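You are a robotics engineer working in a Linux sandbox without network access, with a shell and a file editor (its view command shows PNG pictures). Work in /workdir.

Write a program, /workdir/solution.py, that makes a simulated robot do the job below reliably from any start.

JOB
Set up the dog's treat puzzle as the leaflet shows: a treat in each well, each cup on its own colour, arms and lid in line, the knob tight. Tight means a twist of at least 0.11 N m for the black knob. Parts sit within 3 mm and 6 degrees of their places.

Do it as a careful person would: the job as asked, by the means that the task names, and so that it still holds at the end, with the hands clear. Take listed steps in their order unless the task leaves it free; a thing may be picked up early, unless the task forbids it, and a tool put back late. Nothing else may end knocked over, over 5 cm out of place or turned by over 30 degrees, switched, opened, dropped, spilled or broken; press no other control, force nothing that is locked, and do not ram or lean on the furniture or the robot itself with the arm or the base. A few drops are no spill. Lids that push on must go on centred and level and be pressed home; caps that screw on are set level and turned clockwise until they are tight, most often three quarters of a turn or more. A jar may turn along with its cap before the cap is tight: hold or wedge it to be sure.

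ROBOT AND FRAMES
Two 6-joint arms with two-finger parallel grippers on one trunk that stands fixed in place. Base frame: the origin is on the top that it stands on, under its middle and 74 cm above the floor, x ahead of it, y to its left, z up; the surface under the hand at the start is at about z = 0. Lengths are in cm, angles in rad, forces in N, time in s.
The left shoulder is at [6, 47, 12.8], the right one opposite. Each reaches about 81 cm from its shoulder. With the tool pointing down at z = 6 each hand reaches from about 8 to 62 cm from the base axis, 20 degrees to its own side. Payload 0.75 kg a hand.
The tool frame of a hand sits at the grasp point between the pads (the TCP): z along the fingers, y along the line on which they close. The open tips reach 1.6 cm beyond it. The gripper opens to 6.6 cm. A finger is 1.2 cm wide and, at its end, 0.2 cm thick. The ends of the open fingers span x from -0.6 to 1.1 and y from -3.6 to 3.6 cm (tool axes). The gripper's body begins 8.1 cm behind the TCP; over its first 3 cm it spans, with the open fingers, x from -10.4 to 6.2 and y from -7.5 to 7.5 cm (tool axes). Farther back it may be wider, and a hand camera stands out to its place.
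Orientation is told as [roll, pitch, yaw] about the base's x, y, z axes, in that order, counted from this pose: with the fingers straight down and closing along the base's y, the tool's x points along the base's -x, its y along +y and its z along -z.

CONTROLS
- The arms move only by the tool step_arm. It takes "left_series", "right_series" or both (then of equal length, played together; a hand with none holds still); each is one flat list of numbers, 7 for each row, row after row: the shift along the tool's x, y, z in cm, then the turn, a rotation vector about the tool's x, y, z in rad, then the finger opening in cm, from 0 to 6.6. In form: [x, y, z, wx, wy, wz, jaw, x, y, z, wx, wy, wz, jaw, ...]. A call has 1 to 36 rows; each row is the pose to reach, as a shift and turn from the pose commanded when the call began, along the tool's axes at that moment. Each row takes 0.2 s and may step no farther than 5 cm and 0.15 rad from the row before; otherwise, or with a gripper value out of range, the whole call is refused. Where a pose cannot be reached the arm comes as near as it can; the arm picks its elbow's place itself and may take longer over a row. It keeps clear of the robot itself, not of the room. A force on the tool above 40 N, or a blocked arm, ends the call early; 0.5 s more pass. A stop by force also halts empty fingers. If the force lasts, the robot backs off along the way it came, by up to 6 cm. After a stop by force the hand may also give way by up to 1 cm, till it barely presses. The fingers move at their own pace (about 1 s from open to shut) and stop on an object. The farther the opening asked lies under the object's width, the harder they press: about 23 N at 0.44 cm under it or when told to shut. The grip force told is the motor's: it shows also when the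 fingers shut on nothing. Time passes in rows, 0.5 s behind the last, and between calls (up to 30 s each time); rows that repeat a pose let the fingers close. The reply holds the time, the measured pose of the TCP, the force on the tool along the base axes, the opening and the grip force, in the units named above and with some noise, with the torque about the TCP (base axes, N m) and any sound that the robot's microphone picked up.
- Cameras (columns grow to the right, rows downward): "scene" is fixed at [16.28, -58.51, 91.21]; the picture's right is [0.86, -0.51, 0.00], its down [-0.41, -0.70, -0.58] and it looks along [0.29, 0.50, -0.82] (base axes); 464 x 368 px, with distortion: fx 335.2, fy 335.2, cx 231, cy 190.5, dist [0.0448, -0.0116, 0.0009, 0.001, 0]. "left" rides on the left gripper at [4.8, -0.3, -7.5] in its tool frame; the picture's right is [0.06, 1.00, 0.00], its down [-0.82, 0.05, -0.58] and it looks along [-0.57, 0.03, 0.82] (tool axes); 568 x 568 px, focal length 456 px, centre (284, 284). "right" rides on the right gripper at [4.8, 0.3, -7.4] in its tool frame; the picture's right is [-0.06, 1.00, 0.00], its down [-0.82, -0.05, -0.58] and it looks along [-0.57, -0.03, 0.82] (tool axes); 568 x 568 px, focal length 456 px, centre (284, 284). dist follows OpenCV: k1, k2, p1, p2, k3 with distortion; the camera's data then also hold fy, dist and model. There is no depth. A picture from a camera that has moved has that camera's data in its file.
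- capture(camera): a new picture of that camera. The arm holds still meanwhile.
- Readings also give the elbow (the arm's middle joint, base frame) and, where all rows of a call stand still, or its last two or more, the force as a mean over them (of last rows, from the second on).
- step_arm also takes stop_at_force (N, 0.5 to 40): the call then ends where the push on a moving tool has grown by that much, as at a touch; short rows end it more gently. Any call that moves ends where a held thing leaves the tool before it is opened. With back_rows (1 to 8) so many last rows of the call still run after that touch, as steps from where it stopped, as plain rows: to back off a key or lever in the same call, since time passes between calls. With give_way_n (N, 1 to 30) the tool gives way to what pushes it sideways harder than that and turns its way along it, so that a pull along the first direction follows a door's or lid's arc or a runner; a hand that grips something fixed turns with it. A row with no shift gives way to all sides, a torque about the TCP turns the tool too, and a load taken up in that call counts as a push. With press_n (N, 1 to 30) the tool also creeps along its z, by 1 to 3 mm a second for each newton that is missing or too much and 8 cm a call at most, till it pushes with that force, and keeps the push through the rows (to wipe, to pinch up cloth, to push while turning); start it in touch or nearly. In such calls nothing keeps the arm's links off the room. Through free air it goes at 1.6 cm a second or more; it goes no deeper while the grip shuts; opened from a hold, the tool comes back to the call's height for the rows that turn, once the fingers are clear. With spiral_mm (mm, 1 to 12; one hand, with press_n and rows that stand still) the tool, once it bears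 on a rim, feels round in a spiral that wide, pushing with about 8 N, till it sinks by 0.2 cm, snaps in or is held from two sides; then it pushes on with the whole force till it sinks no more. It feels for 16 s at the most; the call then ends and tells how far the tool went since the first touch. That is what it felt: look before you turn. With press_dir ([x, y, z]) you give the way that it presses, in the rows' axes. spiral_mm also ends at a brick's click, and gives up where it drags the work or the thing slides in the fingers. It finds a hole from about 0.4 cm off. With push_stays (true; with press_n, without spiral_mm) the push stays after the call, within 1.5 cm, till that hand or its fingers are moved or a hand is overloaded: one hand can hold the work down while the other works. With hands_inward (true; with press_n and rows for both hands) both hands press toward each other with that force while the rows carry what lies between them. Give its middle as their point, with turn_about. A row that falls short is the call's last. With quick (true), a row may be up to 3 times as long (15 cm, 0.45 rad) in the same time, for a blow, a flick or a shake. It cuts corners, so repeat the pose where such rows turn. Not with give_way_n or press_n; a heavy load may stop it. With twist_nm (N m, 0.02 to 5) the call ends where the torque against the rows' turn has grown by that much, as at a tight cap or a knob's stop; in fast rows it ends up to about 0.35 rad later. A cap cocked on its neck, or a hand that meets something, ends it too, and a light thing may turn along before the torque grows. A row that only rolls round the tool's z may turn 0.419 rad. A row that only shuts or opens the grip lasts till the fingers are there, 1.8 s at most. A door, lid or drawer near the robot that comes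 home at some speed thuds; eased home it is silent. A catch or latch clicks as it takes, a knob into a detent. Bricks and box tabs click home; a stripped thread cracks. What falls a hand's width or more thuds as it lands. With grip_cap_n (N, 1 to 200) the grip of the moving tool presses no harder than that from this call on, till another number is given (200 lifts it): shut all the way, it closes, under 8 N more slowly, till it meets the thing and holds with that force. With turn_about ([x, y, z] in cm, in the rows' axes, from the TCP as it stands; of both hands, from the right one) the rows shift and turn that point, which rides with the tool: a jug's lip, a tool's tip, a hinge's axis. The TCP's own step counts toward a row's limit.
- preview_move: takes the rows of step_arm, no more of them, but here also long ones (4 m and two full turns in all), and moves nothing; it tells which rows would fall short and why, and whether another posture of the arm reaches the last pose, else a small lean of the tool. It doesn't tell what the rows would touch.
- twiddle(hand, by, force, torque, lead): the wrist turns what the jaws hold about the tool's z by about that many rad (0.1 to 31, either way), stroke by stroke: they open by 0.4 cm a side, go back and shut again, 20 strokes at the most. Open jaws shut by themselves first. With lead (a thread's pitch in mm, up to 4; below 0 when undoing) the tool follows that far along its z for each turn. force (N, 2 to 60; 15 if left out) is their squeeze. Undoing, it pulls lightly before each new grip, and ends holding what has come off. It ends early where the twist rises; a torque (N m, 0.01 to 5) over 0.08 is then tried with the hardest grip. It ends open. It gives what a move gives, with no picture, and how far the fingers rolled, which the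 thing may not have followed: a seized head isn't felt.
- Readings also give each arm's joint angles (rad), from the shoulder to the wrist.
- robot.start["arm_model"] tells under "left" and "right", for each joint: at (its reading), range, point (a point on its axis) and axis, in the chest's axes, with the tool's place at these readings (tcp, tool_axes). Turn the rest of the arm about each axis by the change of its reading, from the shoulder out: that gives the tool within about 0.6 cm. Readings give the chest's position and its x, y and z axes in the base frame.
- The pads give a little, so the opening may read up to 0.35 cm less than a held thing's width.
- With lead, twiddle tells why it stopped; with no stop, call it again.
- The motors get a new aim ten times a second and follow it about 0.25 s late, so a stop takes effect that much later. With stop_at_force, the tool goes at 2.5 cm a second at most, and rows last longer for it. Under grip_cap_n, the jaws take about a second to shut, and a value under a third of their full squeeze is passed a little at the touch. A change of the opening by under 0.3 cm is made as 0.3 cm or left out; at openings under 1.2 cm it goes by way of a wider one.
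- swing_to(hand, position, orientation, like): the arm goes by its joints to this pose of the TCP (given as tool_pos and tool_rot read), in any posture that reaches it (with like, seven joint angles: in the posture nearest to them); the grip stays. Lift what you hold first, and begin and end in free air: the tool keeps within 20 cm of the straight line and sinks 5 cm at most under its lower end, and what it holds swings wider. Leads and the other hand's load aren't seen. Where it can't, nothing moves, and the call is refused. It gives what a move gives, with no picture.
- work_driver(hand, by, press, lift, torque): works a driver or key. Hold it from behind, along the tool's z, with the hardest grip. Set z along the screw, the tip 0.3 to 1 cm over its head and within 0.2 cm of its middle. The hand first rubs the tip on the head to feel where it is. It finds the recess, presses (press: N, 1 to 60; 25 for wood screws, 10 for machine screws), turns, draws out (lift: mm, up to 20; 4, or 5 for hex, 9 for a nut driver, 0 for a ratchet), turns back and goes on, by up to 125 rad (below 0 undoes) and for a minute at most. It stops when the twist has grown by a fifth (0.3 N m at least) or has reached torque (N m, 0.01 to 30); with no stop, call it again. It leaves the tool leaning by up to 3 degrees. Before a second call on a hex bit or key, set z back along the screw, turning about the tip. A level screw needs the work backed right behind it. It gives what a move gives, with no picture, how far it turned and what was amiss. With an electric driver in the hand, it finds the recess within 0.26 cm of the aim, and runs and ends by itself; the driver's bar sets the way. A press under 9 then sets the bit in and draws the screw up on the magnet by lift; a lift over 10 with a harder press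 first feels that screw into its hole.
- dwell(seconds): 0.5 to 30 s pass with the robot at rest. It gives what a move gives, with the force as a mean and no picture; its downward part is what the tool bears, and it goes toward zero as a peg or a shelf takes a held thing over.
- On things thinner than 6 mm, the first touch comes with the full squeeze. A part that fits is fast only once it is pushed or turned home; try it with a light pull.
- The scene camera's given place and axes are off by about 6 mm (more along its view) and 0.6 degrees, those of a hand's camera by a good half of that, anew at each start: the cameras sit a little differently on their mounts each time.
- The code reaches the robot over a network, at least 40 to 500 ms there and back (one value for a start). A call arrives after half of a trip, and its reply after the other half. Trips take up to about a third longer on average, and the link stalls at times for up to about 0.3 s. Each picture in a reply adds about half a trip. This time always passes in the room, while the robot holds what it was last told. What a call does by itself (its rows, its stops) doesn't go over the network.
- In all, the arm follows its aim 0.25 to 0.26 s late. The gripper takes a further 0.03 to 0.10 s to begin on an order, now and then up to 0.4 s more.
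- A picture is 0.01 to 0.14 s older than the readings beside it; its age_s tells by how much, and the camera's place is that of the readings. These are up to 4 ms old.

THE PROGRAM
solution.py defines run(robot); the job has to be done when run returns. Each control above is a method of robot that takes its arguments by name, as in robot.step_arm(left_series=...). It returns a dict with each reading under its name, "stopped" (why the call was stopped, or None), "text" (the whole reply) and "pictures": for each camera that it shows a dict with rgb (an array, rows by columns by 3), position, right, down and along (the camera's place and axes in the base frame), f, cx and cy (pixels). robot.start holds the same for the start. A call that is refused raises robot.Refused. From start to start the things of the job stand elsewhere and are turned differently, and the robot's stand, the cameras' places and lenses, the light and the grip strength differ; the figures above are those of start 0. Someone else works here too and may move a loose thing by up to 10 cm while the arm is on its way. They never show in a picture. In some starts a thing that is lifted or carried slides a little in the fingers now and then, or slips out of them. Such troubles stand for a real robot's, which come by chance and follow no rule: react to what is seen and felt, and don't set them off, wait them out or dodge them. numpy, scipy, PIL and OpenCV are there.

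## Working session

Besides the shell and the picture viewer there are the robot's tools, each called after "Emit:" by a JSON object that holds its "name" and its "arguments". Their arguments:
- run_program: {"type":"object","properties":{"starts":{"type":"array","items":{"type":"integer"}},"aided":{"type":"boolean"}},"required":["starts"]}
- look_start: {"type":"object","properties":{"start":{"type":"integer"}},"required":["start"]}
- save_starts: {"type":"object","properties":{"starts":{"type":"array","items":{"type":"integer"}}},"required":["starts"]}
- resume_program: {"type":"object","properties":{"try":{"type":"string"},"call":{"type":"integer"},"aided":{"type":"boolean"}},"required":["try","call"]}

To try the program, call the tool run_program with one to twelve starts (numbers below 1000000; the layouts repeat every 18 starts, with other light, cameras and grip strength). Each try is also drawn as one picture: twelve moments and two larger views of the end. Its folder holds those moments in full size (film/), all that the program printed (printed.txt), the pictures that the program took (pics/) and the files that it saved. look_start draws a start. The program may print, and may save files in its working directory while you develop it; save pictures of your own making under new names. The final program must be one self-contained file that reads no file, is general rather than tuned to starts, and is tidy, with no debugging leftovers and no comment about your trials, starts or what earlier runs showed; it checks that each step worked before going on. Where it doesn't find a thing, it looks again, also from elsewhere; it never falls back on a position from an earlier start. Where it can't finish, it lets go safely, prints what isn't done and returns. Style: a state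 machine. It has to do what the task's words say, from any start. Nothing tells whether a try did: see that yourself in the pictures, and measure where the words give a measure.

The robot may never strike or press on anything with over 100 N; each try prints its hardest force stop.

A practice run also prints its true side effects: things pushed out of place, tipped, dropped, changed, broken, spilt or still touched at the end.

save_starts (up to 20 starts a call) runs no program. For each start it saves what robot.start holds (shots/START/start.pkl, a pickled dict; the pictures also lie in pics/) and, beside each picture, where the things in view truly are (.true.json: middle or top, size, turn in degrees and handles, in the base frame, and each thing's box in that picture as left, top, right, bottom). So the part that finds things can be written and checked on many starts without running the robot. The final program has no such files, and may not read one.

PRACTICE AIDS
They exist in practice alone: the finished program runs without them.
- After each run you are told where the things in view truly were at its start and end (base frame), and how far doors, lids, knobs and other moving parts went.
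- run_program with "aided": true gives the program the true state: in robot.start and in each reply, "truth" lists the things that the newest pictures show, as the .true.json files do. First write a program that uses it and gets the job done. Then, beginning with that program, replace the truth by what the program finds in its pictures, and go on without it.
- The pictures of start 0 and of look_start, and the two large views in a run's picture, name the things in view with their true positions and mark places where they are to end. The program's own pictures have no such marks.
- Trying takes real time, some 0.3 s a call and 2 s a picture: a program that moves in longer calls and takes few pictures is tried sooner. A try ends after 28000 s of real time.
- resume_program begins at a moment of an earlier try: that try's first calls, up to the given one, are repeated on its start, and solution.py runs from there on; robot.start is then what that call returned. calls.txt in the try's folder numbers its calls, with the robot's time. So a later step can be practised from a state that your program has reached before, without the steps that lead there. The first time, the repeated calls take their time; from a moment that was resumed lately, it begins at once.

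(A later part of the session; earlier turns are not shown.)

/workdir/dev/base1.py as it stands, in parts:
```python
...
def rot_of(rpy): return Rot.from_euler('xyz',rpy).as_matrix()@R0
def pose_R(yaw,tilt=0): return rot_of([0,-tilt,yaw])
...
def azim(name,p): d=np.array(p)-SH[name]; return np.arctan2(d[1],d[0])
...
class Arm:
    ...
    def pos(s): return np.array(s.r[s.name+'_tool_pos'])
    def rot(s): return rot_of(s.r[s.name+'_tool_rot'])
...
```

```bash
cd /workdir; cat > dev/cal3.py <<'E'
from cal1 import *
np.set_printoptions(precision=2,suppress=True,linewidth=200)
allr=pickle.load(open('dev/cal2.pkl','rb'))
J=[0,1,3,4,5,6]
def fk(m,q):
    R=np.eye(3); t=np.zeros(3); pts=[]; axs=[]
    for k,j in enumerate(J):
        a=np.array(m['axis'][j]); a/=np.linalg.norm(a); p=np.array(m['point'][j])
        pts.append(R@p+t); axs.append(R@a)
        Rj=Rot.from_rotvec(a*(q[k]-m['at'][j])).as_matrix()
        t=t+R@(p-Rj@p); R=R@Rj
    U,_,V=np.linalg.svd(np.array(m['tool_axes']).T)
    return R@np.array(m['tcp'])+t+[0,0,12.8],R@U@V,np.array(pts)+[0,0,12.8],np.array(axs)
if __name__=='__main__':
 for run in ['004_start1','004_start2','004_start14']:
  for h in ['left','right']:
    D=[]
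    for r in allr:
        e=r['e']
        if r['run']!=run or e['hand']!=h: continue
        m=r['model'][h]; q=np.array(e['r'][h+'_joint angles'])[J]
        p=np.array(e['r'][h+'_tool_pos']); Rt=rot_of(e['r'][h+'_tool_rot'])
        c,R,c0,R0=r['Rb']@r['c']+r['pb'],r['Rb']@r['R'],r['Rb']@r['c0']+r['pb'],r['Rb']@r['R0']
        pf,Rf,pts,axs=fk(m,q)
        tau=np.array([sum(w*np.cross(P-pts[j],[0,0,-1])@axs[j] for w,P,lo in [(0.8,(pts[1]+pts[2])/2,1),(0.7,(pts[2]+pts[4])/2,2),(0.9,(pts[4]+pf)/2,4)] if j<=lo) for j in range(6)])/50
        D.append((q,p,Rt,c,R,c0,R0,pf,Rf,tau,r['pb']))
    print(run,h,len(D),'fk-read',np.abs([d[7]-d[1] for d in D]).max(0),'mount',np.mean([d[2].T@(d[5]-d[1]) for d in D],0),np.std([d[2].T@(d[5]-d[1]) for d in D],0))
    for mode in range(4):
        def f(x,raw=False):
            o=[]
            for q,p,Rt,c,R,c0,R0,pf,Rf,tau,pb in D:
                dq=np.radians(x[:6]+(x[15:21]*tau if mode&1 else 0))
                p1,R1,_,_=fk(m,q+dq)
                Rc=R1@Rot.from_rotvec(np.radians(x[9:12])).as_matrix()@Rf.T@R0
                cc=p1+R1@(Rf.T@(c0-pf)+x[6:9])+(x[21:24] if mode&2 else 0)
                Rz=Rot.from_euler('z',x[14],degrees=True).as_matrix()
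                ct=Rz@(c-pb)+pb+[x[12],x[13],0]; Rtc=Rz@R
                dR=Rtc@Rc.T; tip=ct+dR@(p-cc)
                o.append(np.r_[tip-p,np.degrees(Rot.from_matrix(dR).as_rotvec())])
            o=np.array(o)
            if raw: return o
            return np.r_[(o/[.03,.03,.03,.12,.12,.12]).ravel(),x[:6]/4,x[6:9]/0.3,x[9:12]/0.3,x[12:14]/0.04,x[14]/0.3,x[15:21]/3,x[21:24]/2]
        s=least_squares(f,np.zeros(24),loss='soft_l1'); x=s.x
        print('  mode',mode,'dq',x[:6],'cam',x[6:12],'b',x[12:15],'sag',x[[16,17,19]],'base',x[21:24],'rms',f(x,True).std(0))
E
python3 dev/cal3.py
```

```text
004_start1 left 21 fk-read [0.07 0.05 0.07] mount [ 4.83 -0.28 -7.48] [0.02 0.02 0.01]
  mode 0 dq [-0.51  0.16  0.36  0.58  0.56 -1.85] cam [ 0.02  0.   -0.23 -0.05  0.04  0.01] b [-0.01  0.01  0.18] sag [0. 0. 0.] base [0. 0. 0.] rms [0.03 0.03 0.04 0.07 0.08 0.05]
  mode 1 dq [-0.51  0.42  0.99  0.6   0.6  -1.86] cam [ 0.02 -0.   -0.22 -0.06  0.02  0.02] b [-0.01  0.    0.17] sag [-0.17 -0.9   1.74] base [0. 0. 0.] rms [0.03 0.03 0.04 0.08 0.08 0.05]
  mode 2 dq [-0.26 -0.03  0.15  0.6   0.96 -1.77] cam [ 0.02 -0.01 -0.47 -0.07  0.05  0.02] b [-0.  0.  0.] sag [-0.  0.  0.] base [ 0.27 -0.   -0.51] rms [0.03 0.02 0.04 0.07 0.08 0.05]
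  mode 3 dq [-0.27  0.05  0.98  0.6   0.92 -1.77] cam [ 0.02 -0.01 -0.47 -0.07  0.05  0.02] b [-0.  0.  0.] sag [-0.07 -1.03  1.15] base [ 0.27 -0.01 -0.5 ] rms [0.03 0.02 0.04 0.07 0.07 0.05]
004_start1 right 22 fk-read [0.08 0.04 0.09] mount [ 4.77  0.19 -7.43] [0.09 0.04 0.02]
  mode 0 dq [-1.15 -0.24  0.63  2.28  0.45  3.48] cam [-0.34  0.37  0.42  0.03  0.02 -0.01] b [-0.    0.01 -0.56] sag [0. 0. 0.] base [0. 0. 0.] rms [0.03 0.04 0.02 0.06 0.05 0.04]
  mode 1 dq [-1.15 -0.3   1.02  2.27  0.46  3.5 ] cam [-0.33  0.38  0.45  0.03  0.05 -0.01] b [-0.01 -0.01 -0.58] sag [ 0.01 -0.5   0.37] base [0. 0. 0.] rms [0.02 0.04 0.02 0.06 0.05 0.04]
  mode 2 dq [-0.51 -0.27  0.3   2.28  0.8   3.57] cam [-0.32  0.39  0.24  0.03  0.03 -0.  ] b [-0.   -0.   -0.01] sag [ 0. -0. -0.] base [ 0.5  -0.26 -0.38] rms [0.03 0.04 0.02 0.06 0.06 0.03]
  mode 3 dq [-0.51 -0.62  1.03  2.28  0.84  3.58] cam [-0.31  0.39  0.27  0.04  0.05 -0.01] b [-0.   -0.   -0.01] sag [ 0.11 -0.78  0.25] base [ 0.56 -0.18 -0.42] rms [0.03 0.03 0.02 0.06 0.05 0.03]
004_start2 left 20 fk-read [0.08 0.04 0.07] mount [ 4.82 -0.28 -7.49] [0.03 0.03 0.04]
  mode 0 dq [-0.08  0.71 -0.2  -0.9   1.25 -0.8 ] cam [-0.4   0.31  0.36 -0.08 -0.51 -0.01] b [-0.03  0.08  0.12] sag [0. 0. 0.] base [0. 0. 0.] rms [0.04 0.03 0.07 0.04 0.07 0.04]
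  mode 1 dq [-0.08  1.16  0.69 -0.89  1.23 -0.85] cam [-0.4   0.31  0.34 -0.09 -0.5  -0.01] b [-0.03  0.06  0.07] sag [-0.29 -1.22  1.64] base [0. 0. 0.] rms [0.04 0.03 0.06 0.05 0.08 0.03]
  mode 2 dq [ 0.1   0.28 -0.11 -0.89  1.59 -0.73] cam [-0.37  0.3   0.16 -0.09 -0.52 -0.01] b [-0.    0.    0.01] sag [ 0.  0. -0.] base [ 0.3  -0.19 -0.49] rms [0.03 0.03 0.06 0.04 0.07 0.04]
  mode 3 dq [ 0.08  0.55  0.98 -0.89  1.49 -0.75] cam [-0.37  0.3   0.19 -0.09 -0.52 -0.01] b [-0.    0.    0.01] sag [-0.16 -1.4   1.35] base [ 0.27 -0.17 -0.41] rms [0.03 0.03 0.06 0.05 0.07 0.04]
004_start2 right 20 fk-read [0.06 0.05 0.06] mount [ 4.72  0.2  -7.42] [0.05 0.06 0.02]
  mode 0 dq [-1.65 -0.5   0.34  3.84  1.01 -2.95] cam [-0.18 -0.    0.4   0.11 -0.3  -0.02] b [ 0.02  0.11 -0.23] sag [0. 0. 0.] base [0. 0. 0.] rms [0.04 0.03 0.05 0.08 0.06 0.07]
  mode 1 dq [-1.67 -0.52  2.5   3.8   1.05 -2.93] cam [-0.17 -0.    0.44  0.08 -0.37 -0.02] b [ 0.01  0.04 -0.27] sag [-0.06 -2.76  3.49] base [0. 0. 0.] rms [0.03 0.03 0.04 0.08 0.08 0.06]
  mode 2 dq [-1.33 -0.42 -0.27  3.85  1.52 -2.84] cam [-0.21  0.03 -0.02  0.12 -0.29 -0.02] b [-0. -0.  0.] sag [0. 0. 0.] base [ 0.22 -0.29 -0.67] rms [0.03 0.03 0.05 0.08 0.06 0.05]
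  mode 3 dq [-1.34 -0.34  1.41  3.85  1.47 -2.85] cam [-0.2   0.03 -0.02  0.13 -0.3  -0.02] b [-0. -0.  0.] sag [-0.1  -2.1   1.59] base [ 0.23 -0.26 -0.67] rms [0.03 0.03 0.04 0.08 0.06 0.05]
004_start14 left 24 fk-read [0.04 0.07 0.08] mount [ 4.79 -0.27 -7.48] [0.02 0.02 0.02]
  mode 0 dq [ 0.11  0.09  0.48  1.31 -1.08 -3.69] cam [ 0.33 -0.08  0.04  0.27 -0.11  0.03] b [ 0.03 -0.36 -0.08] sag [0. 0. 0.] base [0. 0. 0.] rms [0.05 0.04 0.04 0.09 0.05 0.11]
  mode 1 dq [ 0.09  0.12  0.91  1.33 -1.08 -3.69] cam [ 0.32 -0.09  0.05  0.26 -0.11  0.03] b [ 0.03 -0.34 -0.05] sag [-0.06 -0.53  0.11] base [0. 0. 0.] rms [0.04 0.04 0.03 0.09 0.07 0.12]
  mode 2 dq [ 0.09 -0.1  -0.03  1.31 -0.42 -3.6 ] cam [ 0.34 -0.08 -0.2   0.27 -0.08  0.02] b [-0.  0.  0.] sag [-0. -0. -0.] base [-0.02  0.26 -0.63] rms [0.02 0.03 0.03 0.1  0.05 0.04]
  mode 3 dq [ 0.09 -0.07  1.18  1.3  -0.44 -3.61] cam [ 0.35 -0.09 -0.26  0.28 -0.09  0.02] b [-0.  0.  0.] sag [-0.08 -1.54 -0.11] base [-0.01  0.23 -0.69] rms [0.02 0.03 0.03 0.09 0.05 0.04]
004_start14 right 21 fk-read [0.09 0.06 0.07] mount [ 4.9   0.27 -7.45] [0.02 0.04 0.02]
  mode 0 dq [ 0.21 -0.07  0.11 -0.02 -0.77 -0.86] cam [ 0.26 -0.33  0.15 -0.03 -0.04  0.01] b [0.01 0.03 0.54] sag [0. 0. 0.] base [0. 0. 0.] rms [0.04 0.02 0.06 0.1  0.05 0.06]
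  mode 1 dq [ 0.21 -0.08  0.69 -0.   -0.69 -0.85] cam [ 0.25 -0.34  0.18 -0.02 -0.14  0.01] b [0.01 0.   0.54] sag [-0.02 -0.74  1.4 ] base [0. 0. 0.] rms [0.04 0.02 0.05 0.1  0.06 0.05]
  mode 2 dq [-0.33 -0.1  -0.42 -0.02 -0.23 -0.86] cam [ 0.21 -0.36 -0.31 -0.03 -0.02  0.02] b [ 0.   -0.    0.02] sag [-0.  0. -0.] base [-0.56  0.23 -0.76] rms [0.03 0.01 0.06 0.1  0.05 0.03]
  mode 3 dq [-0.33 -0.09 -0.12 -0.02 -0.25 -0.87] cam [ 0.21 -0.36 -0.29 -0.03 -0.04  0.02] b [ 0.   -0.    0.02] sag [-0.01 -0.33  0.34] base [-0.56  0.24 -0.73] rms [0.03 0.01 0.06 0.1  0.05 0.03]
```

```bash
cd /workdir; cat dev/base1.py > solution.py; cat >> solution.py <<'E'
def run(robot):
    A={n:Arm(robot,n) for n in ('left','right')}
    out=[]
    for n,a in A.items():
        cp,cR=a.pos(),a.rot()
        def cmd(p,R,tag,hold=0,step=3.0):
            nonlocal cp,cR
            d=cR.T@(p-cp); w=Rot.from_matrix(cR.T@R).as_rotvec()
            k=max(1,int(np.ceil(max(np.linalg.norm(d)/step,np.linalg.norm(w)/0.12))))
            rows=[]
            for i in list(range(1,k+1))+[k]*hold: rows+=list(d*i/k)+list(w*i/k)+[6.6]
            a.r=robot.step_arm(**{n+'_series':[float(x) for x in rows]}); cp,cR=np.array(p),R
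            out.append((n,tag,cp,cR,{k:v for k,v in a.r.items() if k!='truth'}))
        sg=1 if n=='left' else -1
        for p0 in ([30,sg*3,16],[30,sg*35,10]):
            p0=np.array(p0,float); R=pose_R(azim(n,p0)); cmd(p0+[0,0,6],R,'go');cmd(p0,R,'go')
            for i in range(3): cmd(p0,R,'wait',hold=3)
            for ax in (0,1,2):
                u=R[:,ax]
                for s in list(range(1,13))+list(range(11,-13,-1))+list(range(-11,1)):
                    cmd(p0+u*s*0.1,R,f'ax{ax}')
            for s in list(range(1,7))+list(range(5,-7,-1)): cmd(p0,R@Rot.from_rotvec([0,0,s*0.005]).as_matrix(),'roll')
        cmd(np.array([30,sg*42,24]),pose_R(0),'go')
    pickle.dump(dict(out=out,model=robot.start['arm_model']),open('log.pkl','wb'))
E
```

```text
(no output)
```

Emit:
{"name": "run_program", "arguments": {"starts": [3]}}

```text
start 3: the program ran to its end; ended at 786 s after 670 calls; force stops 0; side effects: none; picture: runs/005_start3/film.png
truly, at the start (base frame, cm): puzzle board middle [34.5, -8.6, 5.2], turned 12.0 degrees; red puzzle cup middle [38.1, -58.4, 1.9], turned -63.0 degrees; yellow puzzle cup middle [17.8, -29.2, 1.9], turned 107.0 degrees; blue puzzle cup middle [29.7, -35.3, 1.9], turned 124.0 degrees; green puzzle cup middle [27.9, -47.2, 1.9], turned 128.0 degrees; white spacer middle [55.1, 26.5, 0.5], turned 4.0 degrees; orange puzzle arm middle [43.4, 16.5, 1.2], turned 16.0 degrees; teal puzzle arm middle [20.6, 24.1, 1.2], turned 68.0 degrees; purple puzzle lid middle [48.5, 46.4, 0.6], turned 155.0 degrees; round dog treat middle [44.8, -28.9, 1.2], turned -89.0 degrees; round dog treat middle [44.6, -34.1, 1.2], turned -89.0 degrees; round dog treat middle [44.7, -39.3, 1.2], turned -89.0 degrees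; round dog treat middle [44.6, -44.9, 1.2], turned -89.0 degrees; round dog treat middle [50.3, -28.4, 1.2], turned -89.0 degrees; round dog treat middle [49.9, -34.2, 1.2], turned -89.0 degrees; round dog treat middle [50.5, -39.4, 1.2], turned -89.0 degrees
truly, at the end (base frame, cm): puzzle board middle [36.2, -0.3, 5.2], turned 7.0 degrees; red puzzle cup middle [38.1, -58.4, 1.9], turned -63.0 degrees; yellow puzzle cup middle [17.8, -29.2, 1.9], turned 107.0 degrees; blue puzzle cup middle [29.7, -35.3, 1.9], turned 124.0 degrees; green puzzle cup middle [27.9, -47.2, 1.9], turned 128.0 degrees; white spacer middle [55.1, 26.5, 0.5], turned 4.0 degrees; orange puzzle arm middle [43.4, 16.5, 1.2], turned 16.0 degrees; teal puzzle arm middle [20.6, 24.1, 1.2], turned 68.0 degrees; purple puzzle lid middle [48.5, 46.4, 0.6], turned 155.0 degrees; round dog treat middle [44.8, -28.9, 1.2], turned -89.0 degrees; round dog treat middle [44.6, -34.1, 1.2], turned -89.0 degrees; round dog treat middle [44.7, -39.3, 1.2], turned -89.0 degrees; round dog treat middle [44.6, -44.9, 1.2], turned -89.0 degrees; round dog treat middle [50.3, -28.4, 1.2], turned -89.0 degrees; round dog treat middle [49.9, -34.2, 1.2], turned -89.0 degrees; round dog treat middle [50.5, -39.4, 1.2], turned -89.0 degrees
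```

```bash
cd /workdir; cat > dev/step.py <<'E'
import pickle,numpy as np,sys
sys.path.insert(0,'dev')
from base1 import *
d=pickle.load(open('runs/005_start3/log.pkl','rb'))['out']
import importlib.util
print('mpl',importlib.util.find_spec('matplotlib'))
np.set_printoptions(precision=2,suppress=True,linewidth=220)
import itertools
for (n,tag),g in itertools.groupby(d,key=lambda e:e[:2]):
    g=list(g); E=np.array([e[3].T@(np.array(e[4][n+'_tool_pos'])-e[2]) for e in g])
    F=np.array([e[4][n+'_contact_force'] for e in g])
    if tag.startswith('ax'):
        ax=int(tag[2]); print(n,tag,'maxF',np.abs(F).max(0),'t/call',(g[-1][4]['time']-g[0][4]['time'])/47)
        for k in range(3): print('   ',k,' '.join('%3d'%round(x*100) for x in E[:,k]))
    elif tag=='roll': print(n,tag,' '.join('%d'%round(1000*Rot.from_matrix(e[3].T@rot_of(e[4][n+'_tool_rot'])).as_rotvec()[2]) for e in g))
    else: print(n,tag,E.ravel(),F.ravel())
E
python3 dev/step.py; python3 -c "
import cv2
cv2.imwrite('dev/v.png',cv2.imread('runs/005_start3/film.png')[:600])"
```

```text
mpl None
left go [ 0.23  0.12  0.5  -0.06  0.15  1.28] [-2.   5.1 -2.6  2.2 -6.2  1.3]
left wait [-0.01  0.15  1.33  0.    0.16  1.32  0.02  0.16  1.3 ] [ 2.  -5.9  0.3  2.3 -5.2 -0.3  2.8 -4.2  1. ]
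left ax0 maxF [3.8 6.5 2.6] t/call 1.1468085106382977
    0  -8 -12 -16 -20 -19 -10 -14 -18 -14 -15 -20 -24 -16   2  11  13  13  16  21  22  19  17  17  15  13  10  12  21  18  17  16  15  13  10   9  16   5  -9 -14 -21 -12 -19 -20 -21 -14 -18 -20 -24
    1  16  16  16  17  17  16  16  16  14  16  16  16  16  14  15  14  17  15  17  14  18  17  17  18  18  18  15  16  19  19  18  19  17  17  17  15  15  18  17  17  17  19  16  18  17  17  18  17
    2 129 139 143 134 138 136 137 135 131 142 141 139 138 135 133 113  91  73  50  52  50  50  39  51  50  52  42  42  45  43  43  46  49  47  54  48  48  55  72  76 112 128 137 141 138 144 140 144
left ax1 maxF [3.9 5.7 1.8] t/call 1.148936170212766
    0 -14 -13 -13  -9 -12  -9  -9  -6  -7  -7  -6  -5  -5  -5  -3  -4  -5  -4  -3  -4  -6  -6  -4  -2  -2  -4  -2  -2  -2  -2  -8  -7  -6  -6  -6  -5  -5  -5  -5  -4  -4  -4  -1  -4  -5  -2  -1  -2
    1   7  -2 -12 -21 -15 -12  -5 -12 -19 -16 -12 -20  -9   2  14  25  35  44  52  57  51  58  53  63  62  63  59  57  48  53  59  50  55  49  53  59  48  37  27  17   7  -3  -9  -4 -14  -8 -15 -10
    2 145 144 142 145 145 141 140 138 135 135 130 129 127 125 124 122 120 119 118 117 116 115 114 112 110 111 108 107 102 102 104 105 104 102 102 102 101 100 100  99  98  97  98  94  93  91  90  90
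left ax2 maxF [2.6 3.4 2.6] t/call 1.1404255319148937
    0  -5 -14 -13 -10 -13  -7 -11 -10 -14 -13  -7  -9  -6  -3   2   5  13  10  14  10  15  14  16   8   9  10  10  10   9   9   9   6   6   5   4  10   7   2   1  -1 -13  -6  -8 -10 -10 -14 -15  -7
    1  -8  -9  -8  -4  -3  -4  -3  -2  -2   0   0   0   1   2   3   4   5   7   8   8   8   8   8  10  10  10  10  12  10  11  12  12  12  12  12  12  12  13  12  12  12  14  14  14  15  16  16  15
    2  79  73  64  75  66  79  70  61  53  64  72  64  77  87  96 105 111 107 114 106 112 111 115  99  97 103  99  99  98 104  95  96 104  89  98 106  93  81  71  60  49  65  55  57  48  49  44  60
left roll -6 -8 -4 -9 -11 -8 2 5 8 13 8 13 9 14 9 14 8 13
left go [-0.06 -0.06 -0.04 -0.2   0.03 -0.57] [ 1.6 -1.2  0.5  0.5 -0.3  0.8]
left wait [-0.18  0.04 -0.47 -0.17  0.05 -0.44 -0.15  0.05 -0.42] [ 0.5 -1.1  1.1 -0.4 -0.9  1.7  0.1 -0.5  0.3]
left ax0 maxF [3.1 2.5 1.6] t/call 1.14468085106383
    0 -20 -20 -22 -14 -25 -34 -23 -28 -23 -17 -17 -16  -4   6  15  24  27  24  28  31  31  35  36  30  26  26  24  27  28  35  29  18  26  22  30  26  15   4  -6 -15 -19 -25 -27 -30 -28 -22 -24 -25
    1   4   6   4   5   7   6   6   5   6   7   6   7   8   8   8   8   8   8   8  10   8   7   9   9  10   9   8   9   9   9   9   8   8  10  10  11  11  11  11  11  11  10  11  10   8  10  10  10
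    2 -34 -27 -18  -3  -4  -4   4   4   2   0  -4   1  -2  -2  -3   0   6   4   4   3   7   6   7   6   6   1   0   7   9  10  13   4   2  -1  -3  -1  -2  -3  -4  -3   2   3   8  14   5   8   9   4
left ax1 maxF [3.2 2.  1.6] t/call 1.1425531914893627
    0 -21 -17 -15 -12  -5  -2   0   0   0  -1   0   2   3   3   3   3   2   3   3   3   3   4   4   2   3   4   4   3   3  -3  -3  -2  -3  -4   0  -1  -1  -1  -1  -1  -4  -4  -4  -2  -4  -6  -5  -4
    1   1  -9 -13 -13 -12 -10  -4 -10  -5  -3 -13 -10   1  11  21  25  30  26  30  22  27  34  29  22  27  29  22  27  33  34  27  29  23  28  33  38  25  15   5  -5  -5 -14  -9 -11 -12  -7 -16 -11
    2   6   0   2   2   7  10   9   9   8   7   7   8   8   8   8   8   8   6   5   7   6   5   6   5   5   5   5   5   5   3   2   4   4   3   1   1   4   4   4   4   2   2   2   1   3  -1  -1  -1
left ax2 maxF [1.9 1.2 2.8] t/call 1.14468085106383
    0  -4 -19 -19 -23 -21 -20 -23 -17 -20 -21 -25 -17 -17 -12  -7   5   7  17  19  20  21  22  15  18  20  19  19  20  23  25  23  25  24  28  22  22  22  17  10   3  -6 -13 -20 -13 -12 -16 -17 -20
    1 -11  -6  -6  -5  -5  -4  -5  -4  -2  -5  -2  -1  -2  -1   1   0   0  -1   2   1   3   6   4   3   4   4   5   4   5   4   5   4   5   5   4   4   6   6   7   6   8   8   7   6   8   9   7   9
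    2 -11 -17 -26 -32 -28 -36 -33 -37 -34 -39 -42 -31 -19  -8   0   9  18  29  31  36  42  39  43  48  51  46  52  46  45  44  51  46  45  44  44  50  38  26  15   5  -5 -14 -22 -23 -24 -29 -31 -34
left roll -2 -7 -3 -6 -7 -4 1 3 8 13 9 -1 4 7 12 8 -3 2
left go [ 0.17 -0.26  0.55] [-0.2 -0.3 -1.8]
right go [ 0.19 -0.25  0.09 -0.22 -0.27  1.06] [-2.7 -5.1 -2.6  3.3  5.9  0.2]
right wait [-0.2  -0.27  1.03 -0.19 -0.26  1.01 -0.16 -0.25  0.99] [ 2.1  5.5  0.6  2.4  4.6 -0.4  2.7  3.7  0.3]
right ax0 maxF [4.2 6.2 2.1] t/call 1.1425531914893627
    0 -27 -26 -25 -27 -23 -25 -23 -18 -26 -20 -25 -19  -7   5   9   7   5  17  11  17  21  16  13   7  16  13  14   9   9  17  12   6  12   9   6   8  -3 -17 -23 -16 -15 -24 -24 -30 -17 -23 -23 -18
    1 -26 -24 -24 -23 -24 -21 -22 -19 -20 -22 -22 -23 -23 -20 -22 -22 -21 -20 -21 -21 -20 -21 -19 -20 -19 -17 -19 -19 -20 -20 -19 -19 -19 -18 -19 -20 -19 -20 -18 -17 -20 -20 -18 -18 -18 -19 -17 -19
    2 116 119 114 118 114 119 115 119 119 120 120 115 114 106  90  65  41  29  21  21  15  21  21  23  28  32  34  26  28  28  30  33  28  33  34  34  33  34  53  87 122 121 119 129 131 122 120 123
right ax1 maxF [3.2 4.9 1.2] t/call 1.1468085106382986
    0 -15 -14 -16 -18 -17 -14 -17 -15 -15 -14 -14 -15 -15 -14 -15 -15 -15 -13  -9 -10 -11 -11 -10  -8  -9  -8  -9 -10  -3  -1  -2  -5 -13 -11  -7  -6  -7 -11 -11 -11 -11  -7  -4  -8  -9 -10  -8  -9
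    1 -29 -39 -47 -48 -49 -50 -48 -48 -48 -46 -54 -52 -40 -30 -19  -9   1  10  19  28  21  14  19  12  19  10  16  17  21  17  15  19  24  14   9  14   3  -7 -17 -27 -36 -43 -43 -46 -51 -51 -43 -48
    2 122 119 119 113 115 112 111 111 110 104 103 103 102 101 100  99  99 102 101  99  98  95  93  93  92  91  91  91  89  83  82  79  78  78  77  76  75  75  74  73  73  71  69  67  66  66  66  66
right ax2 maxF [2.8 3.7 2.5] t/call 1.148936170212766
    0 -17 -20 -19 -23 -25 -25 -22 -21  -8  -9 -17 -16 -11  -9  -9  -1   5   4  -6  -7  -2   4  -2   1   0   6   2   6   3   3   3   4   6   2   1   6  -3  -8 -14 -15 -15 -14 -20 -18 -18 -24 -21 -17
    1 -43 -43 -42 -41 -40 -39 -39 -36 -38 -37 -36 -36 -35 -33 -33 -31 -31 -31 -31 -29 -29 -30 -29 -29 -29 -26 -26 -26 -26 -26 -26 -26 -25 -27 -27 -25 -24 -24 -23 -24 -24 -24 -23 -21 -24 -22 -22 -20
    2  55  56  48  51  47  38  39  41  73  64  61  52  63  73  82  86  94  87  71  80  86  89  78  85  93  95  86  88  82  90  87  81  85  69  77  79  53  42  34  46  48  40  30  37  39  29  30  40
right roll -2 -2 -7 -8 -5 -5 0 5 7 12 5 10 10 4 9 0 5 10
right go [-0.42 -0.13  0.12 -0.17 -0.12 -0.49] [1.  1.4 0.1 0.3 0.5 1.3]
right wait [-0.2  -0.12 -0.37 -0.17 -0.12 -0.35 -0.16 -0.13 -0.33] [0.  1.  1.9 0.4 0.1 0.4 0.8 0.5 1.4]
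right ax0 maxF [3.8 2.4 1.3] t/call 1.1404255319148942
    0 -26 -23 -14 -16 -20 -22 -23 -17 -15 -14 -22 -23 -11  -1   9  17  19  24  22  22  21  24  27  23  18  19  25  22  20  22  26  23  17  18  18  15   4  -8 -18 -24 -32 -28 -37 -26 -25 -30 -36 -28
    1 -15 -14 -14 -15 -14 -12 -12 -12 -12  -8  -8 -11 -11 -10 -10  -9  -9  -8  -9  -7  -9  -8  -7  -6  -7  -5  -7  -8  -8  -6  -6  -7  -6  -5  -7  -5  -5  -5  -5  -5  -5  -5  -5  -5  -8  -8  -7  -7
    2 -32 -22  -5   2   3   4   6   7   7   6   6   1   1   1   0   0  -3   5   2   3   2   0   2   0  -2  -4   5   0   2   4   4   2   2   0  -4  -5  -6  -7  -7  -4  -3   5   5   9   4   5   2   5
right ax1 maxF [3.1 1.7 1.4] t/call 1.1446808510638289
    0 -26 -25 -23 -20 -19 -17 -18 -13 -11 -12 -13 -12 -10 -10  -9  -8  -7  -8  -8  -6  -8  -8  -7  -9  -6  -6  -5  -3  -4  -4  -4  -1  -3  -4  -3  -2  -2  -3   0   0  -3  -3  -2  -3  -7  -9 -11 -10
    1 -18 -27 -25 -29 -16 -21 -24 -28 -23 -32 -20 -20 -10   0   9  11  10  12  16  15  15  16  13  11  10  14  16   8  14  18   9  10  15  21  13  17   7  -3 -13 -22 -18 -15 -20 -19 -15 -19 -13 -22
    2   3   3   6   9   8   8   9   8   8   7   7   9   8   9   9   8   8   6   5   5   7   6   7   8   8   8   5   8   8   7   6   4   4   5   4   3   3   3   2   2   1   2   1   0  -2  -1   1   1
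right ax2 maxF [1.8 1.2 2.6] t/call 1.1425531914893627
    0 -11 -15 -19 -20 -22 -24 -23 -15 -17 -15 -20 -20 -17 -12  -7   1   7   6  12  21  23  21  20  18  17  15  18  17  20  11  14  13  17  22  20  20  10   4  -3  -9 -15 -20 -21 -27 -21 -22 -18 -22
    1 -21 -19 -18 -19 -19 -17 -18 -17 -16 -17 -14 -13 -12 -12 -13 -14 -13 -13 -10 -12 -12 -12 -11 -11 -11  -9 -12 -12  -9 -10  -8  -7  -9  -9  -9  -8  -8  -7  -7  -7  -6  -8  -8  -6  -6  -8  -6  -5
    2  -9 -19 -24 -32 -34 -39 -31 -30 -35 -38 -34 -39 -28 -17  -6   2  11  20  31  37  39  37  32  40  44  38  35  43  39  37  35  43  41  38  46  37  24  17   5  -5 -15 -23 -32 -37 -34 -33 -34 -32
right roll -5 -8 -13 1 -3 -6 1 6 7 9 5 10 6 6 11 2 7 7
right go [0.09 0.17 0.43] [-0.8  0.7 -2. ]
```

View /workdir/dev/v.png

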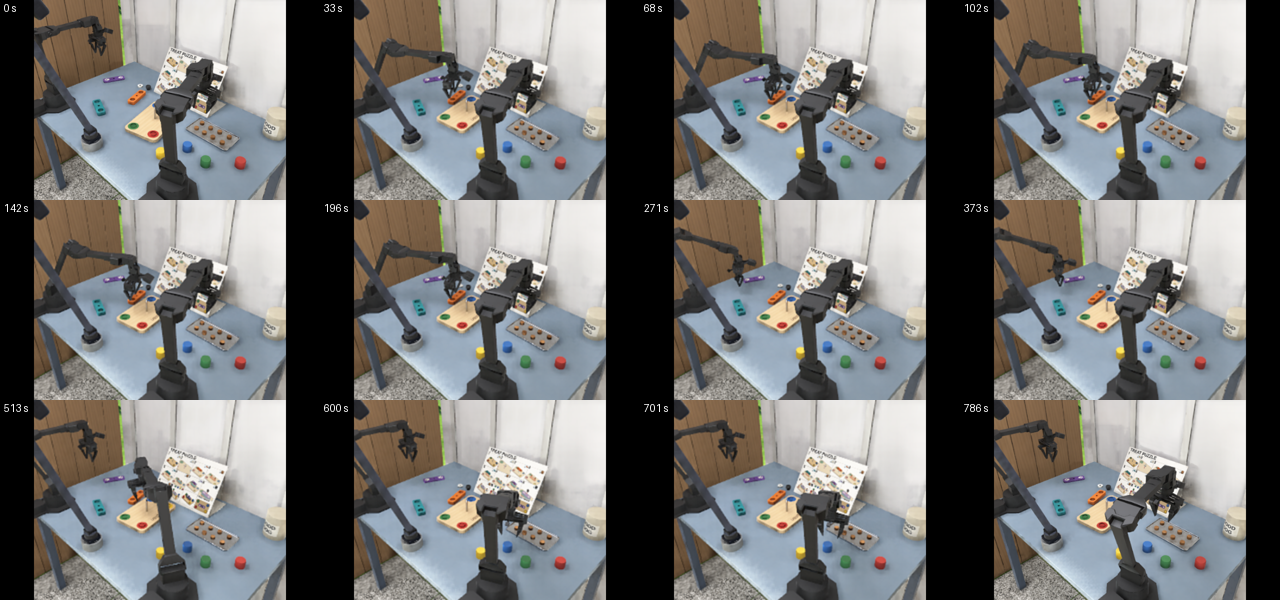

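```bash
cd /workdir; cat > dev/step2.py <<'E'
import pickle,numpy as np,sys,itertools
sys.path.insert(0,'dev')
from base1 import *
J=[0,1,3,4,5,6]
src=open('dev/cal3.py').read(); exec(src[src.index('def fk'):src.index('if __name__')])
D=pickle.load(open('runs/005_start3/log.pkl','rb')); d=D['out']
np.set_printoptions(precision=1,suppress=True,linewidth=220)
for (n,tag),g in itertools.groupby(d,key=lambda e:e[:2]):
    if not tag.startswith('ax'): continue
    E=[];Q=[]
    for e in g:
        q=np.array(e[4][n+'_joint angles'])[J]; p,R,pts,axs=fk(D['model'][n],q)
        Jm=np.r_[np.cross(axs,p-pts).T,axs.T]
        err=np.r_[e[2]-e[4][n+'_tool_pos'],Rot.from_matrix(e[3]@rot_of(e[4][n+'_tool_rot']).T).as_rotvec()]
        E.append(np.linalg.solve(Jm,err)*1000);Q.append(q*1000)
    E=np.array(E);Q=np.array(Q)
    a=E[7:12].mean(0);b=E[26:36].mean(0); print(n,tag,'range',Q[11]-Q[35],'half',(a-b)/2,'mid',(a+b)/2,'sd',E[26:36].std(0))
E
python3 dev/step2.py
```

```text
left ax0 range [  0. -75. 155.   0. -66.   2.] half [ -0.1 -14.3   8.3  -0.3  -1.5  -0.6] mid [ -4.3 -19.1   0.7  18.9  -2.2  -7.8] sd [0.4 1.3 2.  0.4 1.8 0.4]
left ax1 range [-32.   5.   0.   0.   2. -33.] half [-7.  -3.3  0.6  0.  -0.3 -6.9] mid [ -3.7 -24.9   1.9  18.9  -2.   -4.4] sd [0.8 0.5 0.6 0.3 1.5 0.9]
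left ax2 range [  2.   0.  63.   0. -75.   2.] half [-1.2 -0.4  6.7  0.  -1.8 -0.7] mid [ -6.4 -17.2   1.5  18.7  -3.2  -6.9] sd [0.2 0.5 1.2 0.  1.1 0.3]
left ax0 range [  0. -63.  65.   0.   2.   0.] half [ 0.1 -7.5  8.1 -1.1 -0.8  0.6] mid [-3.1 -0.5 -0.5  8.9 -0.6 -9.7] sd [0.3 1.7 1.1 0.  0.7 0.3]
left ax1 range [-72.   2.   2.   0.   1. -75.] half [-7.  -1.1  0.3  0.  -0.5 -5.6] mid [ -2.8  -2.2   0.1  10.1  -0.1 -10.2] sd [1.7 0.5 0.5 0.  0.6 1.6]
left ax2 range [  3.  22.  35.   0. -83.   2.] half [-1.5  7.8  7.8  0.4 -3.4 -0.8] mid [ -6.3  -1.3  -0.7  10.1   0.2 -14.6] sd [0.2 1.2 1.  0.  1.5 0.2]
right ax0 range [  0. -80. 164.   0. -68.   0.] half [  0.3 -13.6   7.7  -0.1  -1.4  -0.6] mid [ -1.5 -18.7   6.   13.8  -5.7  -6.3] sd [0.1 1.5 2.4 0.  1.2 0.2]
right ax1 range [35.  7. -4.  0.  0. 37.] half [ 6.4 -2.8  0.9  0.5  0.8  5.9] mid [ -2.7 -24.3   9.2  15.1  -7.   -5.7] sd [0.9 1.4 1.7 0.8 2.  1.6]
right ax2 range [ -2.   4.  66.   0. -78.  -1.] half [ 1.5 -1.6  6.8 -1.  -2.1  1.1] mid [  0.3 -18.2   6.8  14.8  -6.6  -3. ] sd [0.2 0.8 1.3 0.  1.2 0.2]
right ax0 range [  0. -63.  64.  -1.   0.  -1.] half [ 0.7 -7.3  6.4  0.   0.1  0.7] mid [ 1.7 -3.3  2.   2.2 -3.4  1. ] sd [0.3 0.8 1.1 0.  0.8 0.3]
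right ax1 range [75.  3. -1.  0. -2. 78.] half [ 7.3 -1.6  1.1 -0.1  0.4  5.6] mid [ 0.5 -6.7  4.3  2.2 -2.6 -0.3] sd [1.5 0.6 0.4 0.1 0.6 1.7]
right ax2 range [ -4.  24.  36.   0. -84.  -1.] half [ 1.1  8.2  5.8 -0.  -2.3  0.1] mid [ 3.1 -3.   2.2  2.2 -3.5  1.4] sd [0.6 1.1 1.4 0.  1.5 0.5]
```

```bash
cd /workdir; cat > dev/mot0.py <<'E'
import numpy as np, cv2, pickle
from scipy.spatial.transform import Rotation
norm=np.linalg.norm
DOWN = np.diag([-1.0, 1.0, -1.0])
def rz(a):
    c,s=np.cos(a),np.sin(a); return np.array([[c,-s,0],[s,c,0],[0,0,1.]])
def ry(a):
    c,s=np.cos(a),np.sin(a); return np.array([[c,0,s],[0,1.,0],[-s,0,c]])
def rexp(w): return Rotation.from_rotvec(w).as_matrix()
def rlog(R): return Rotation.from_matrix(R).as_rotvec()
def wrap(a): return (a+np.pi)%(2*np.pi)-np.pi
def attitude(yaw,tilt=0.): return rz(yaw)@ry(-tilt)@DOWN
def heading(R): return np.arctan2(-R[0,1],R[1,1])
LOG=[]
class Arm:
    def __init__(s,robot,name):
        s.robot,s.name=robot,name; s.reply=robot.start
        m=robot.start['arm_model'][name]; pts=np.array(m['point'])
        s.shoulder=pts[1]+robot.start['chest position']
        u=pts[3]-pts[1]; s.upper,s.fore,s.hand=norm(u),norm(pts[5]-pts[3]),norm(m['tcp']-pts[5])
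        s.bend=np.arccos(u[2]/s.upper)-m['at'][1]
        s.limits=np.array(m['range'])[[0,1,3,4,5,6]]
        s.side=np.sign(s.shoulder[1]); s.jaw=6.6; s.lag=np.zeros(6)
    def fk(s,q):
        A=rz(q[0]); B=A@ry(q[1]+q[2]); R=B@rz(q[3])@ry(q[4])@rz(q[5])
        return s.shoulder+s.upper*(A@ry(q[1]+s.bend))[:,2]+s.fore*B[:,2]+s.hand*R[:,2],R
    def ik(s,p,R):
        w=p-s.hand*R[:,2]-s.shoulder; d=norm(w)
        e=np.arccos(np.clip((d*d-s.upper**2-s.fore**2)/(2*s.upper*s.fore),-1,1))
        q0=np.arctan2(w[1],w[0]); q1=np.arctan2(np.hypot(w[0],w[1]),w[2])-np.arctan2(s.fore*np.sin(e),s.upper+s.fore*np.cos(e))-s.bend; q2=e+s.bend
        W=(rz(q0)@ry(q1+q2)).T@R
        return np.array([q0,q1,q2,np.arctan2(W[1,2],W[0,2]),np.arccos(np.clip(W[2,2],-1,1)),np.arctan2(W[2,1],-W[2,0])])
    def ok(s,p,R):
        q=s.ik(p,R); return q[2]>s.bend+0.3 and np.all(q>s.limits[:,0]+0.08) and np.all(q<s.limits[:,1]-0.08)
    def pose(s):
        return np.array(s.reply[s.name+'_tool_pos']),Rotation.from_euler('xyz',s.reply[s.name+'_tool_rot']).as_matrix()@DOWN
    def azimuth(s,p): return np.arctan2(p[1]-s.shoulder[1],p[0]-s.shoulder[0])
    def band(s,q):
        p,R=s.fk(q); r=norm((p-s.shoulder)[:2])
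        return np.array([7,np.interp(r,[25,52],[7.5,13.5]),7,5,2,5.5])*1e-3
    def follow(s,path,gain=1.0,**kw):
        q0=s.ik(*s.pose()); p0,R0=s.fk(q0+s.lag); lag=s.lag.copy(); last=q0.copy(); rows=[]
        for p,R in path:
            q=s.ik(p,R); mv=np.abs(q-last)>[.0008,.0008,.001,.003,.002,.003]
            lag[mv]=(gain*s.band(q)*np.sign(q-last))[mv]; last[mv]=q[mv]
            pc,Rc=s.fk(last+lag); rows+=[*(R0.T@(pc-p0)),*rlog(R0.T@Rc),s.jaw]
        s.reply=s.robot.step_arm(**{s.name+'_series':[float(x) for x in rows]},**kw)
        q1=s.ik(*s.pose()); b=s.band(q1)
        s.lag=np.where(np.abs(q1-q0)>0.003,lag,np.clip(last+lag-q1,-b,b))
    def travel(s,p,R,step=3.0):
        def polar(p,R):
            az=s.azimuth(p); h=heading(R)
            return np.r_[az,norm((p-s.shoulder)[:2]),p[2],wrap(h-az),rlog(rz(-h)@R@DOWN)]
        while True:
            a,b=polar(*s.pose()),polar(p,R); d=b-a
            n=int(np.ceil(max(norm([d[0]*max(a[1],b[1]),d[1],d[2]])/step,(abs(d[0]+d[3])+norm(d[4:]))/0.1,1)))
            path=[]
            for i in range(1,min(n,36)+1):
                v=a+d*i/n; path.append((np.r_[s.shoulder[:2]+v[1]*np.array([np.cos(v[0]),np.sin(v[0])]),v[2]],rz(v[0]+v[3])@rexp(v[4:])@DOWN))
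            s.follow(path)
            if n<=36: return
    def settle(s,p,R,tol=0.06,tries=8):
        h=[]
        for i in range(tries):
            e=norm(s.pose()[0]-p); h.append(round(e,2))
            if e<tol: break
            s.follow([(p,R)],gain=0.85)
        return h
    def set_jaw(s,j):
        s.jaw=j; s.reply=s.robot.step_arm(**{s.name+'_series':[0,0,0,0,0,0,j]})
    def snap(s,tag=''):
        c=s.robot.capture(camera=s.name)
        LOG.append(dict(tag=tag,hand=s.name,r={k:v for k,v in s.reply.items() if k not in('pictures','truth')},pic=c['pictures'][s.name],truth=c.get('truth')))
        return c
E
cat dev/mot0.py > solution.py; cat >> solution.py <<'E'
def run(robot):
    A={n:Arm(robot,n) for n in ('left','right')}
    T={}; H=[]
    def note(tr):
        for t in tr or []:
            k=t['name'] if 'treat' not in t['name'] else 'treat %d %d'%(t['centre'][0],t['centre'][1]); T[k]=t
    note(robot.start['truth'])
    def at(a,az,r,z): return np.r_[a.shoulder[:2]+r*np.array([np.cos(az),np.sin(az)]),z]
    def park(a): a.travel(at(a,a.side*0.3,22,30),attitude(a.side*0.3,-0.2))
    for a in A.values(): park(a)
    for a in A.values():
        for az in (0.45,0,-0.45,-0.9,-1.35):
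            az*=a.side; a.travel(at(a,az,22,30),attitude(az,-0.2)); note(a.snap('survey')['truth'])
        park(a)
    for a in A.values():
        for k in range(2):
            c=np.r_[T['puzzle board']['centre'][:2],1.8]
            for rel,tilt in [[(0,0),(1.0,-0.2)],[(-1.0,-0.2),(-0.5,0.2),(0.6,0.15)]][k]:
                R=attitude(a.azimuth(c)+rel,tilt)
                for dist in (30,26,22,34):
                    p=c-dist*R@np.array([-0.4,0,0.91])-R@np.array([4.8,0,-7.5])
                    for back in range(0,14,2):
                        pp=p-back*np.array([np.cos(a.azimuth(c)),np.sin(a.azimuth(c)),0])
                        if a.ok(pp,R): break
                    if a.ok(pp,R) and pp[2]>14 and norm(pp[:2])>17: a.travel(pp,R); note(a.snap('board')['truth']); break
        nt=0
        for k,t in list(T.items()):
            c=np.array(t['centre'])
            if 'board' in k or c[1]*a.side<0: continue
            if 'treat' in k:
                nt+=1
                if nt>2: continue
            for j in range(2):
                yaw=a.azimuth(c)+(0,0.7*a.side)[j]
                if 'arm' in k or 'lid' in k:
                    yaw=a.azimuth(c)+wrap(2*(np.radians(t['yaw'])-a.azimuth(c)))/2
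                for tilt in ((0,.15,.3,.45),(.2,.35,.5))[j]:
                    R=attitude(yaw,tilt); p=np.r_[c[:2],t['foot_top_z'][1]]-(5,9)[j]*R[:,2]
                    if a.ok(p,R) and a.ok(np.r_[p[:2],15],R):
                        a.travel(np.r_[p[:2],15],R); a.travel(p,R); 
                        if j==0: H.append(a.settle(p,R))
                        a.snap('close '+k); a.travel(np.r_[p[:2],15],R); break
        a.travel(at(a,0,30,16),attitude(0,0))
        for j in (4.8,3.6,2.4,6.6): a.set_jaw(j); a.snap('jaw')
        park(a)
    pickle.dump(dict(log=LOG,start={k:v for k,v in robot.start.items()},T=T,H=H),open('log.pkl','wb'))
E
```

```text
(no output)
```

Emit:
{"name": "run_program", "arguments": {"starts": [18,20], "aided": true}}

```text
start 18: the program ran to its end; ended at 268 s after 195 calls; force stops 0; side effects: none; picture: runs/006_start18/film.png
truly, at the start (base frame, cm): puzzle board middle [39.9, -3.3, 5.2], turned -89.0 degrees; red puzzle cup middle [18.7, -11.1, 1.9], turned 32.0 degrees; yellow puzzle cup middle [70.4, -34.1, 1.9], turned 169.0 degrees; green puzzle cup middle [31.0, -28.9, 1.9], turned -37.0 degrees; white spacer middle [25.1, 37.0, 0.5], turned -103.0 degrees; orange puzzle arm middle [21.5, 20.1, 1.2], turned 86.0 degrees; teal puzzle arm middle [32.5, 25.7, 1.2], turned -122.0 degrees; purple puzzle lid middle [51.6, 37.0, 0.6], turned 64.0 degrees; round dog treat middle [43.4, -28.4, 1.2], turned -87.0 degrees; round dog treat middle [43.3, -33.7, 1.2], turned -87.0 degrees; round dog treat middle [43.7, -38.8, 1.2], turned -87.0 degrees; round dog treat middle [43.8, -44.4, 1.2], turned -87.0 degrees; round dog treat middle [48.8, -27.7, 1.2], turned -87.0 degrees; round dog treat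 middle [48.7, -33.4, 1.2], turned -87.0 degrees; round dog treat middle [49.4, -38.7, 1.2], turned -87.0 degrees; round dog treat middle [49.7, -44.4, 1.2], turned -87.0 degrees
truly, at the end (base frame, cm): puzzle board middle [39.9, -3.3, 5.2], turned -89.0 degrees; red puzzle cup middle [18.7, -11.1, 1.9], turned 32.0 degrees; yellow puzzle cup middle [70.4, -34.1, 1.9], turned 169.0 degrees; blue puzzle cup middle [20.4, -31.6, 1.9], turned -76.0 degrees; green puzzle cup middle [31.0, -28.9, 1.9], turned -37.0 degrees; white spacer middle [25.1, 37.0, 0.5], turned -103.0 degrees; orange puzzle arm middle [21.5, 20.1, 1.2], turned 86.0 degrees; teal puzzle arm middle [32.5, 25.7, 1.2], turned -122.0 degrees; purple puzzle lid middle [51.6, 37.0, 0.6], turned 64.0 degrees; round dog treat middle [43.4, -28.4, 1.2], turned -87.0 degrees; round dog treat middle [43.3, -33.7, 1.2], turned -87.0 degrees; round dog treat middle [43.7, -38.8, 1.2], turned -87.0 degrees; round dog treat middle [43.8, -44.4, 1.2], turned -87.0 degrees; round dog treat middle [48.8, -27.7, 1.2], turned -87.0 degrees; round dog treat middle [48.7, -33.4, 1.2], turned -87.0 degrees; round dog treat middle [49.4, -38.7, 1.2], turned -87.0 degrees

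start 20: the program ran to its end; ended at 235 s after 209 calls; force stops 0; side effects: none; picture: runs/006_start20/film.png
truly, at the start (base frame, cm): puzzle board middle [35.0, 0.0, 5.2], turned -90.0 degrees; red puzzle cup middle [24.0, -53.9, 1.9], turned 122.0 degrees; yellow puzzle cup middle [13.1, -9.9, 1.9], turned -77.0 degrees; blue puzzle cup middle [20.2, -17.9, 1.9], turned 120.0 degrees; green puzzle cup middle [30.2, -21.0, 1.9], turned 87.0 degrees; white spacer middle [50.2, 32.7, 0.5], turned -5.0 degrees; orange puzzle arm middle [42.5, 26.6, 1.2], turned -85.0 degrees; teal puzzle arm middle [25.9, 25.2, 1.2], turned 162.0 degrees; purple puzzle lid middle [20.7, 44.0, 0.6], turned 54.0 degrees; round dog treat middle [40.5, -24.6, 1.2], turned -90.0 degrees; round dog treat middle [40.2, -29.8, 1.2], turned -90.0 degrees; round dog treat middle [40.2, -34.9, 1.2], turned -90.0 degrees; round dog treat middle [40.0, -40.6, 1.2], turned -90.0 degrees; round dog treat middle [46.0, -24.1, 1.2], turned -90.0 degrees; round dog treat middle [45.5, -29.9, 1.2], turned -90.0 degrees; round dog treat middle [46.0, -35.2, 1.2], turned -90.0 degrees
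truly, at the end (base frame, cm): puzzle board middle [35.0, 0.0, 5.2], turned -90.0 degrees; red puzzle cup middle [24.0, -53.9, 1.9], turned 122.0 degrees; yellow puzzle cup middle [13.1, -9.9, 1.9], turned -77.0 degrees; green puzzle cup middle [30.2, -21.0, 1.9], turned 87.0 degrees; white spacer middle [50.2, 32.7, 0.5], turned -5.0 degrees; orange puzzle arm middle [42.5, 26.6, 1.2], turned -85.0 degrees; teal puzzle arm middle [26.4, 30.5, 1.2], turned 162.0 degrees; purple puzzle lid middle [20.7, 44.0, 0.6], turned 54.0 degrees; round dog treat middle [40.5, -24.6, 1.2], turned -90.0 degrees; round dog treat middle [40.2, -29.8, 1.2], turned -90.0 degrees; round dog treat middle [40.2, -34.9, 1.2], turned -90.0 degrees; round dog treat middle [40.0, -40.6, 1.2], turned -90.0 degrees; round dog treat middle [46.0, -24.1, 1.2], turned -90.0 degrees; round dog treat middle [45.5, -29.9, 1.2], turned -90.0 degrees; round dog treat middle [46.0, -35.2, 1.2], turned -90.0 degrees; round dog treat middle [45.9, -40.8, 1.2], turned -90.0 degrees
```

```bash
cd /workdir; python3 -c "
import cv2,numpy as np,pickle
for r in ['006_start20','006_start18']:
  D=pickle.load(open(f'runs/{r}/log.pkl','rb')); d=D['log']; print([[float(x) for x in h] for h in D['H']]); print([k for k in D['T'] if 'treat' not in k])
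ims=[cv2.resize(e['pic']['rgb'][:,:,::-1],(360,360),interpolation=cv2.INTER_AREA) for e in d if e['tag']=='survey']
cv2.imwrite('/workdir/dev/v.png',np.vstack([np.hstack(ims[i*5:i*5+5]) for i in range(2)]))
ims=[e['pic']['rgb'][:400,60:510,::-1] for e in d if e['tag'].startswith('close')]
ims=ims[:8]+ims[8:14:2]+ims[-1:]
cv2.imwrite('/workdir/dev/v2.png',np.vstack([np.hstack(ims[i*4:i*4+4]) for i in range(3)]))"
```

```text
[[0.33, 0.19, 0.3, 0.11, 0.22, 0.18, 0.06, 0.06], [0.26, 0.13, 0.12, 0.16, 0.26, 0.15, 0.09, 0.15], [0.24, 0.14, 0.09, 0.25, 0.36, 0.22, 0.2, 0.18], [2.39, 2.36, 2.35, 2.34, 2.34, 2.33, 2.32, 2.31], [0.17, 0.11, 0.04], [0.37, 0.17, 0.13, 0.08, 0.04], [0.15, 0.14, 0.1, 0.16, 0.12, 0.12, 0.05], [0.49, 0.08, 0.18, 0.13, 0.17, 0.2, 0.17, 0.28], [0.32, 0.11, 0.18, 0.15, 0.08, 0.09, 0.19, 0.11], [0.32, 0.07, 0.22, 0.19, 0.27, 0.04]]
['puzzle board', 'red puzzle cup', 'yellow puzzle cup', 'blue puzzle cup', 'green puzzle cup', 'white spacer', 'orange puzzle arm', 'teal puzzle arm', 'purple puzzle lid']
[[0.26, 0.27, 0.08, 0.3, 0.04], [0.31, 0.17, 0.14, 0.11, 0.11, 0.18, 0.07, 0.17], [0.52, 0.28, 0.27, 0.14, 0.05], [0.35, 0.31, 0.26, 0.08, 0.23, 0.17, 0.08, 0.18], [0.06], [0.98, 0.68, 0.1, 0.45, 0.64, 0.51, 0.15, 0.17], [0.32, 0.16, 0.12, 0.14, 0.06, 0.16, 0.16, 0.04], [0.16, 0.18, 0.22, 0.13, 0.05], [0.08, 0.07, 0.14, 0.05], [0.11, 0.13, 0.1, 0.14, 0.07, 0.04]]
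['puzzle board', 'red puzzle cup', 'yellow puzzle cup', 'green puzzle cup', 'white spacer', 'orange puzzle arm', 'teal puzzle arm', 'purple puzzle lid', 'blue puzzle cup']
```

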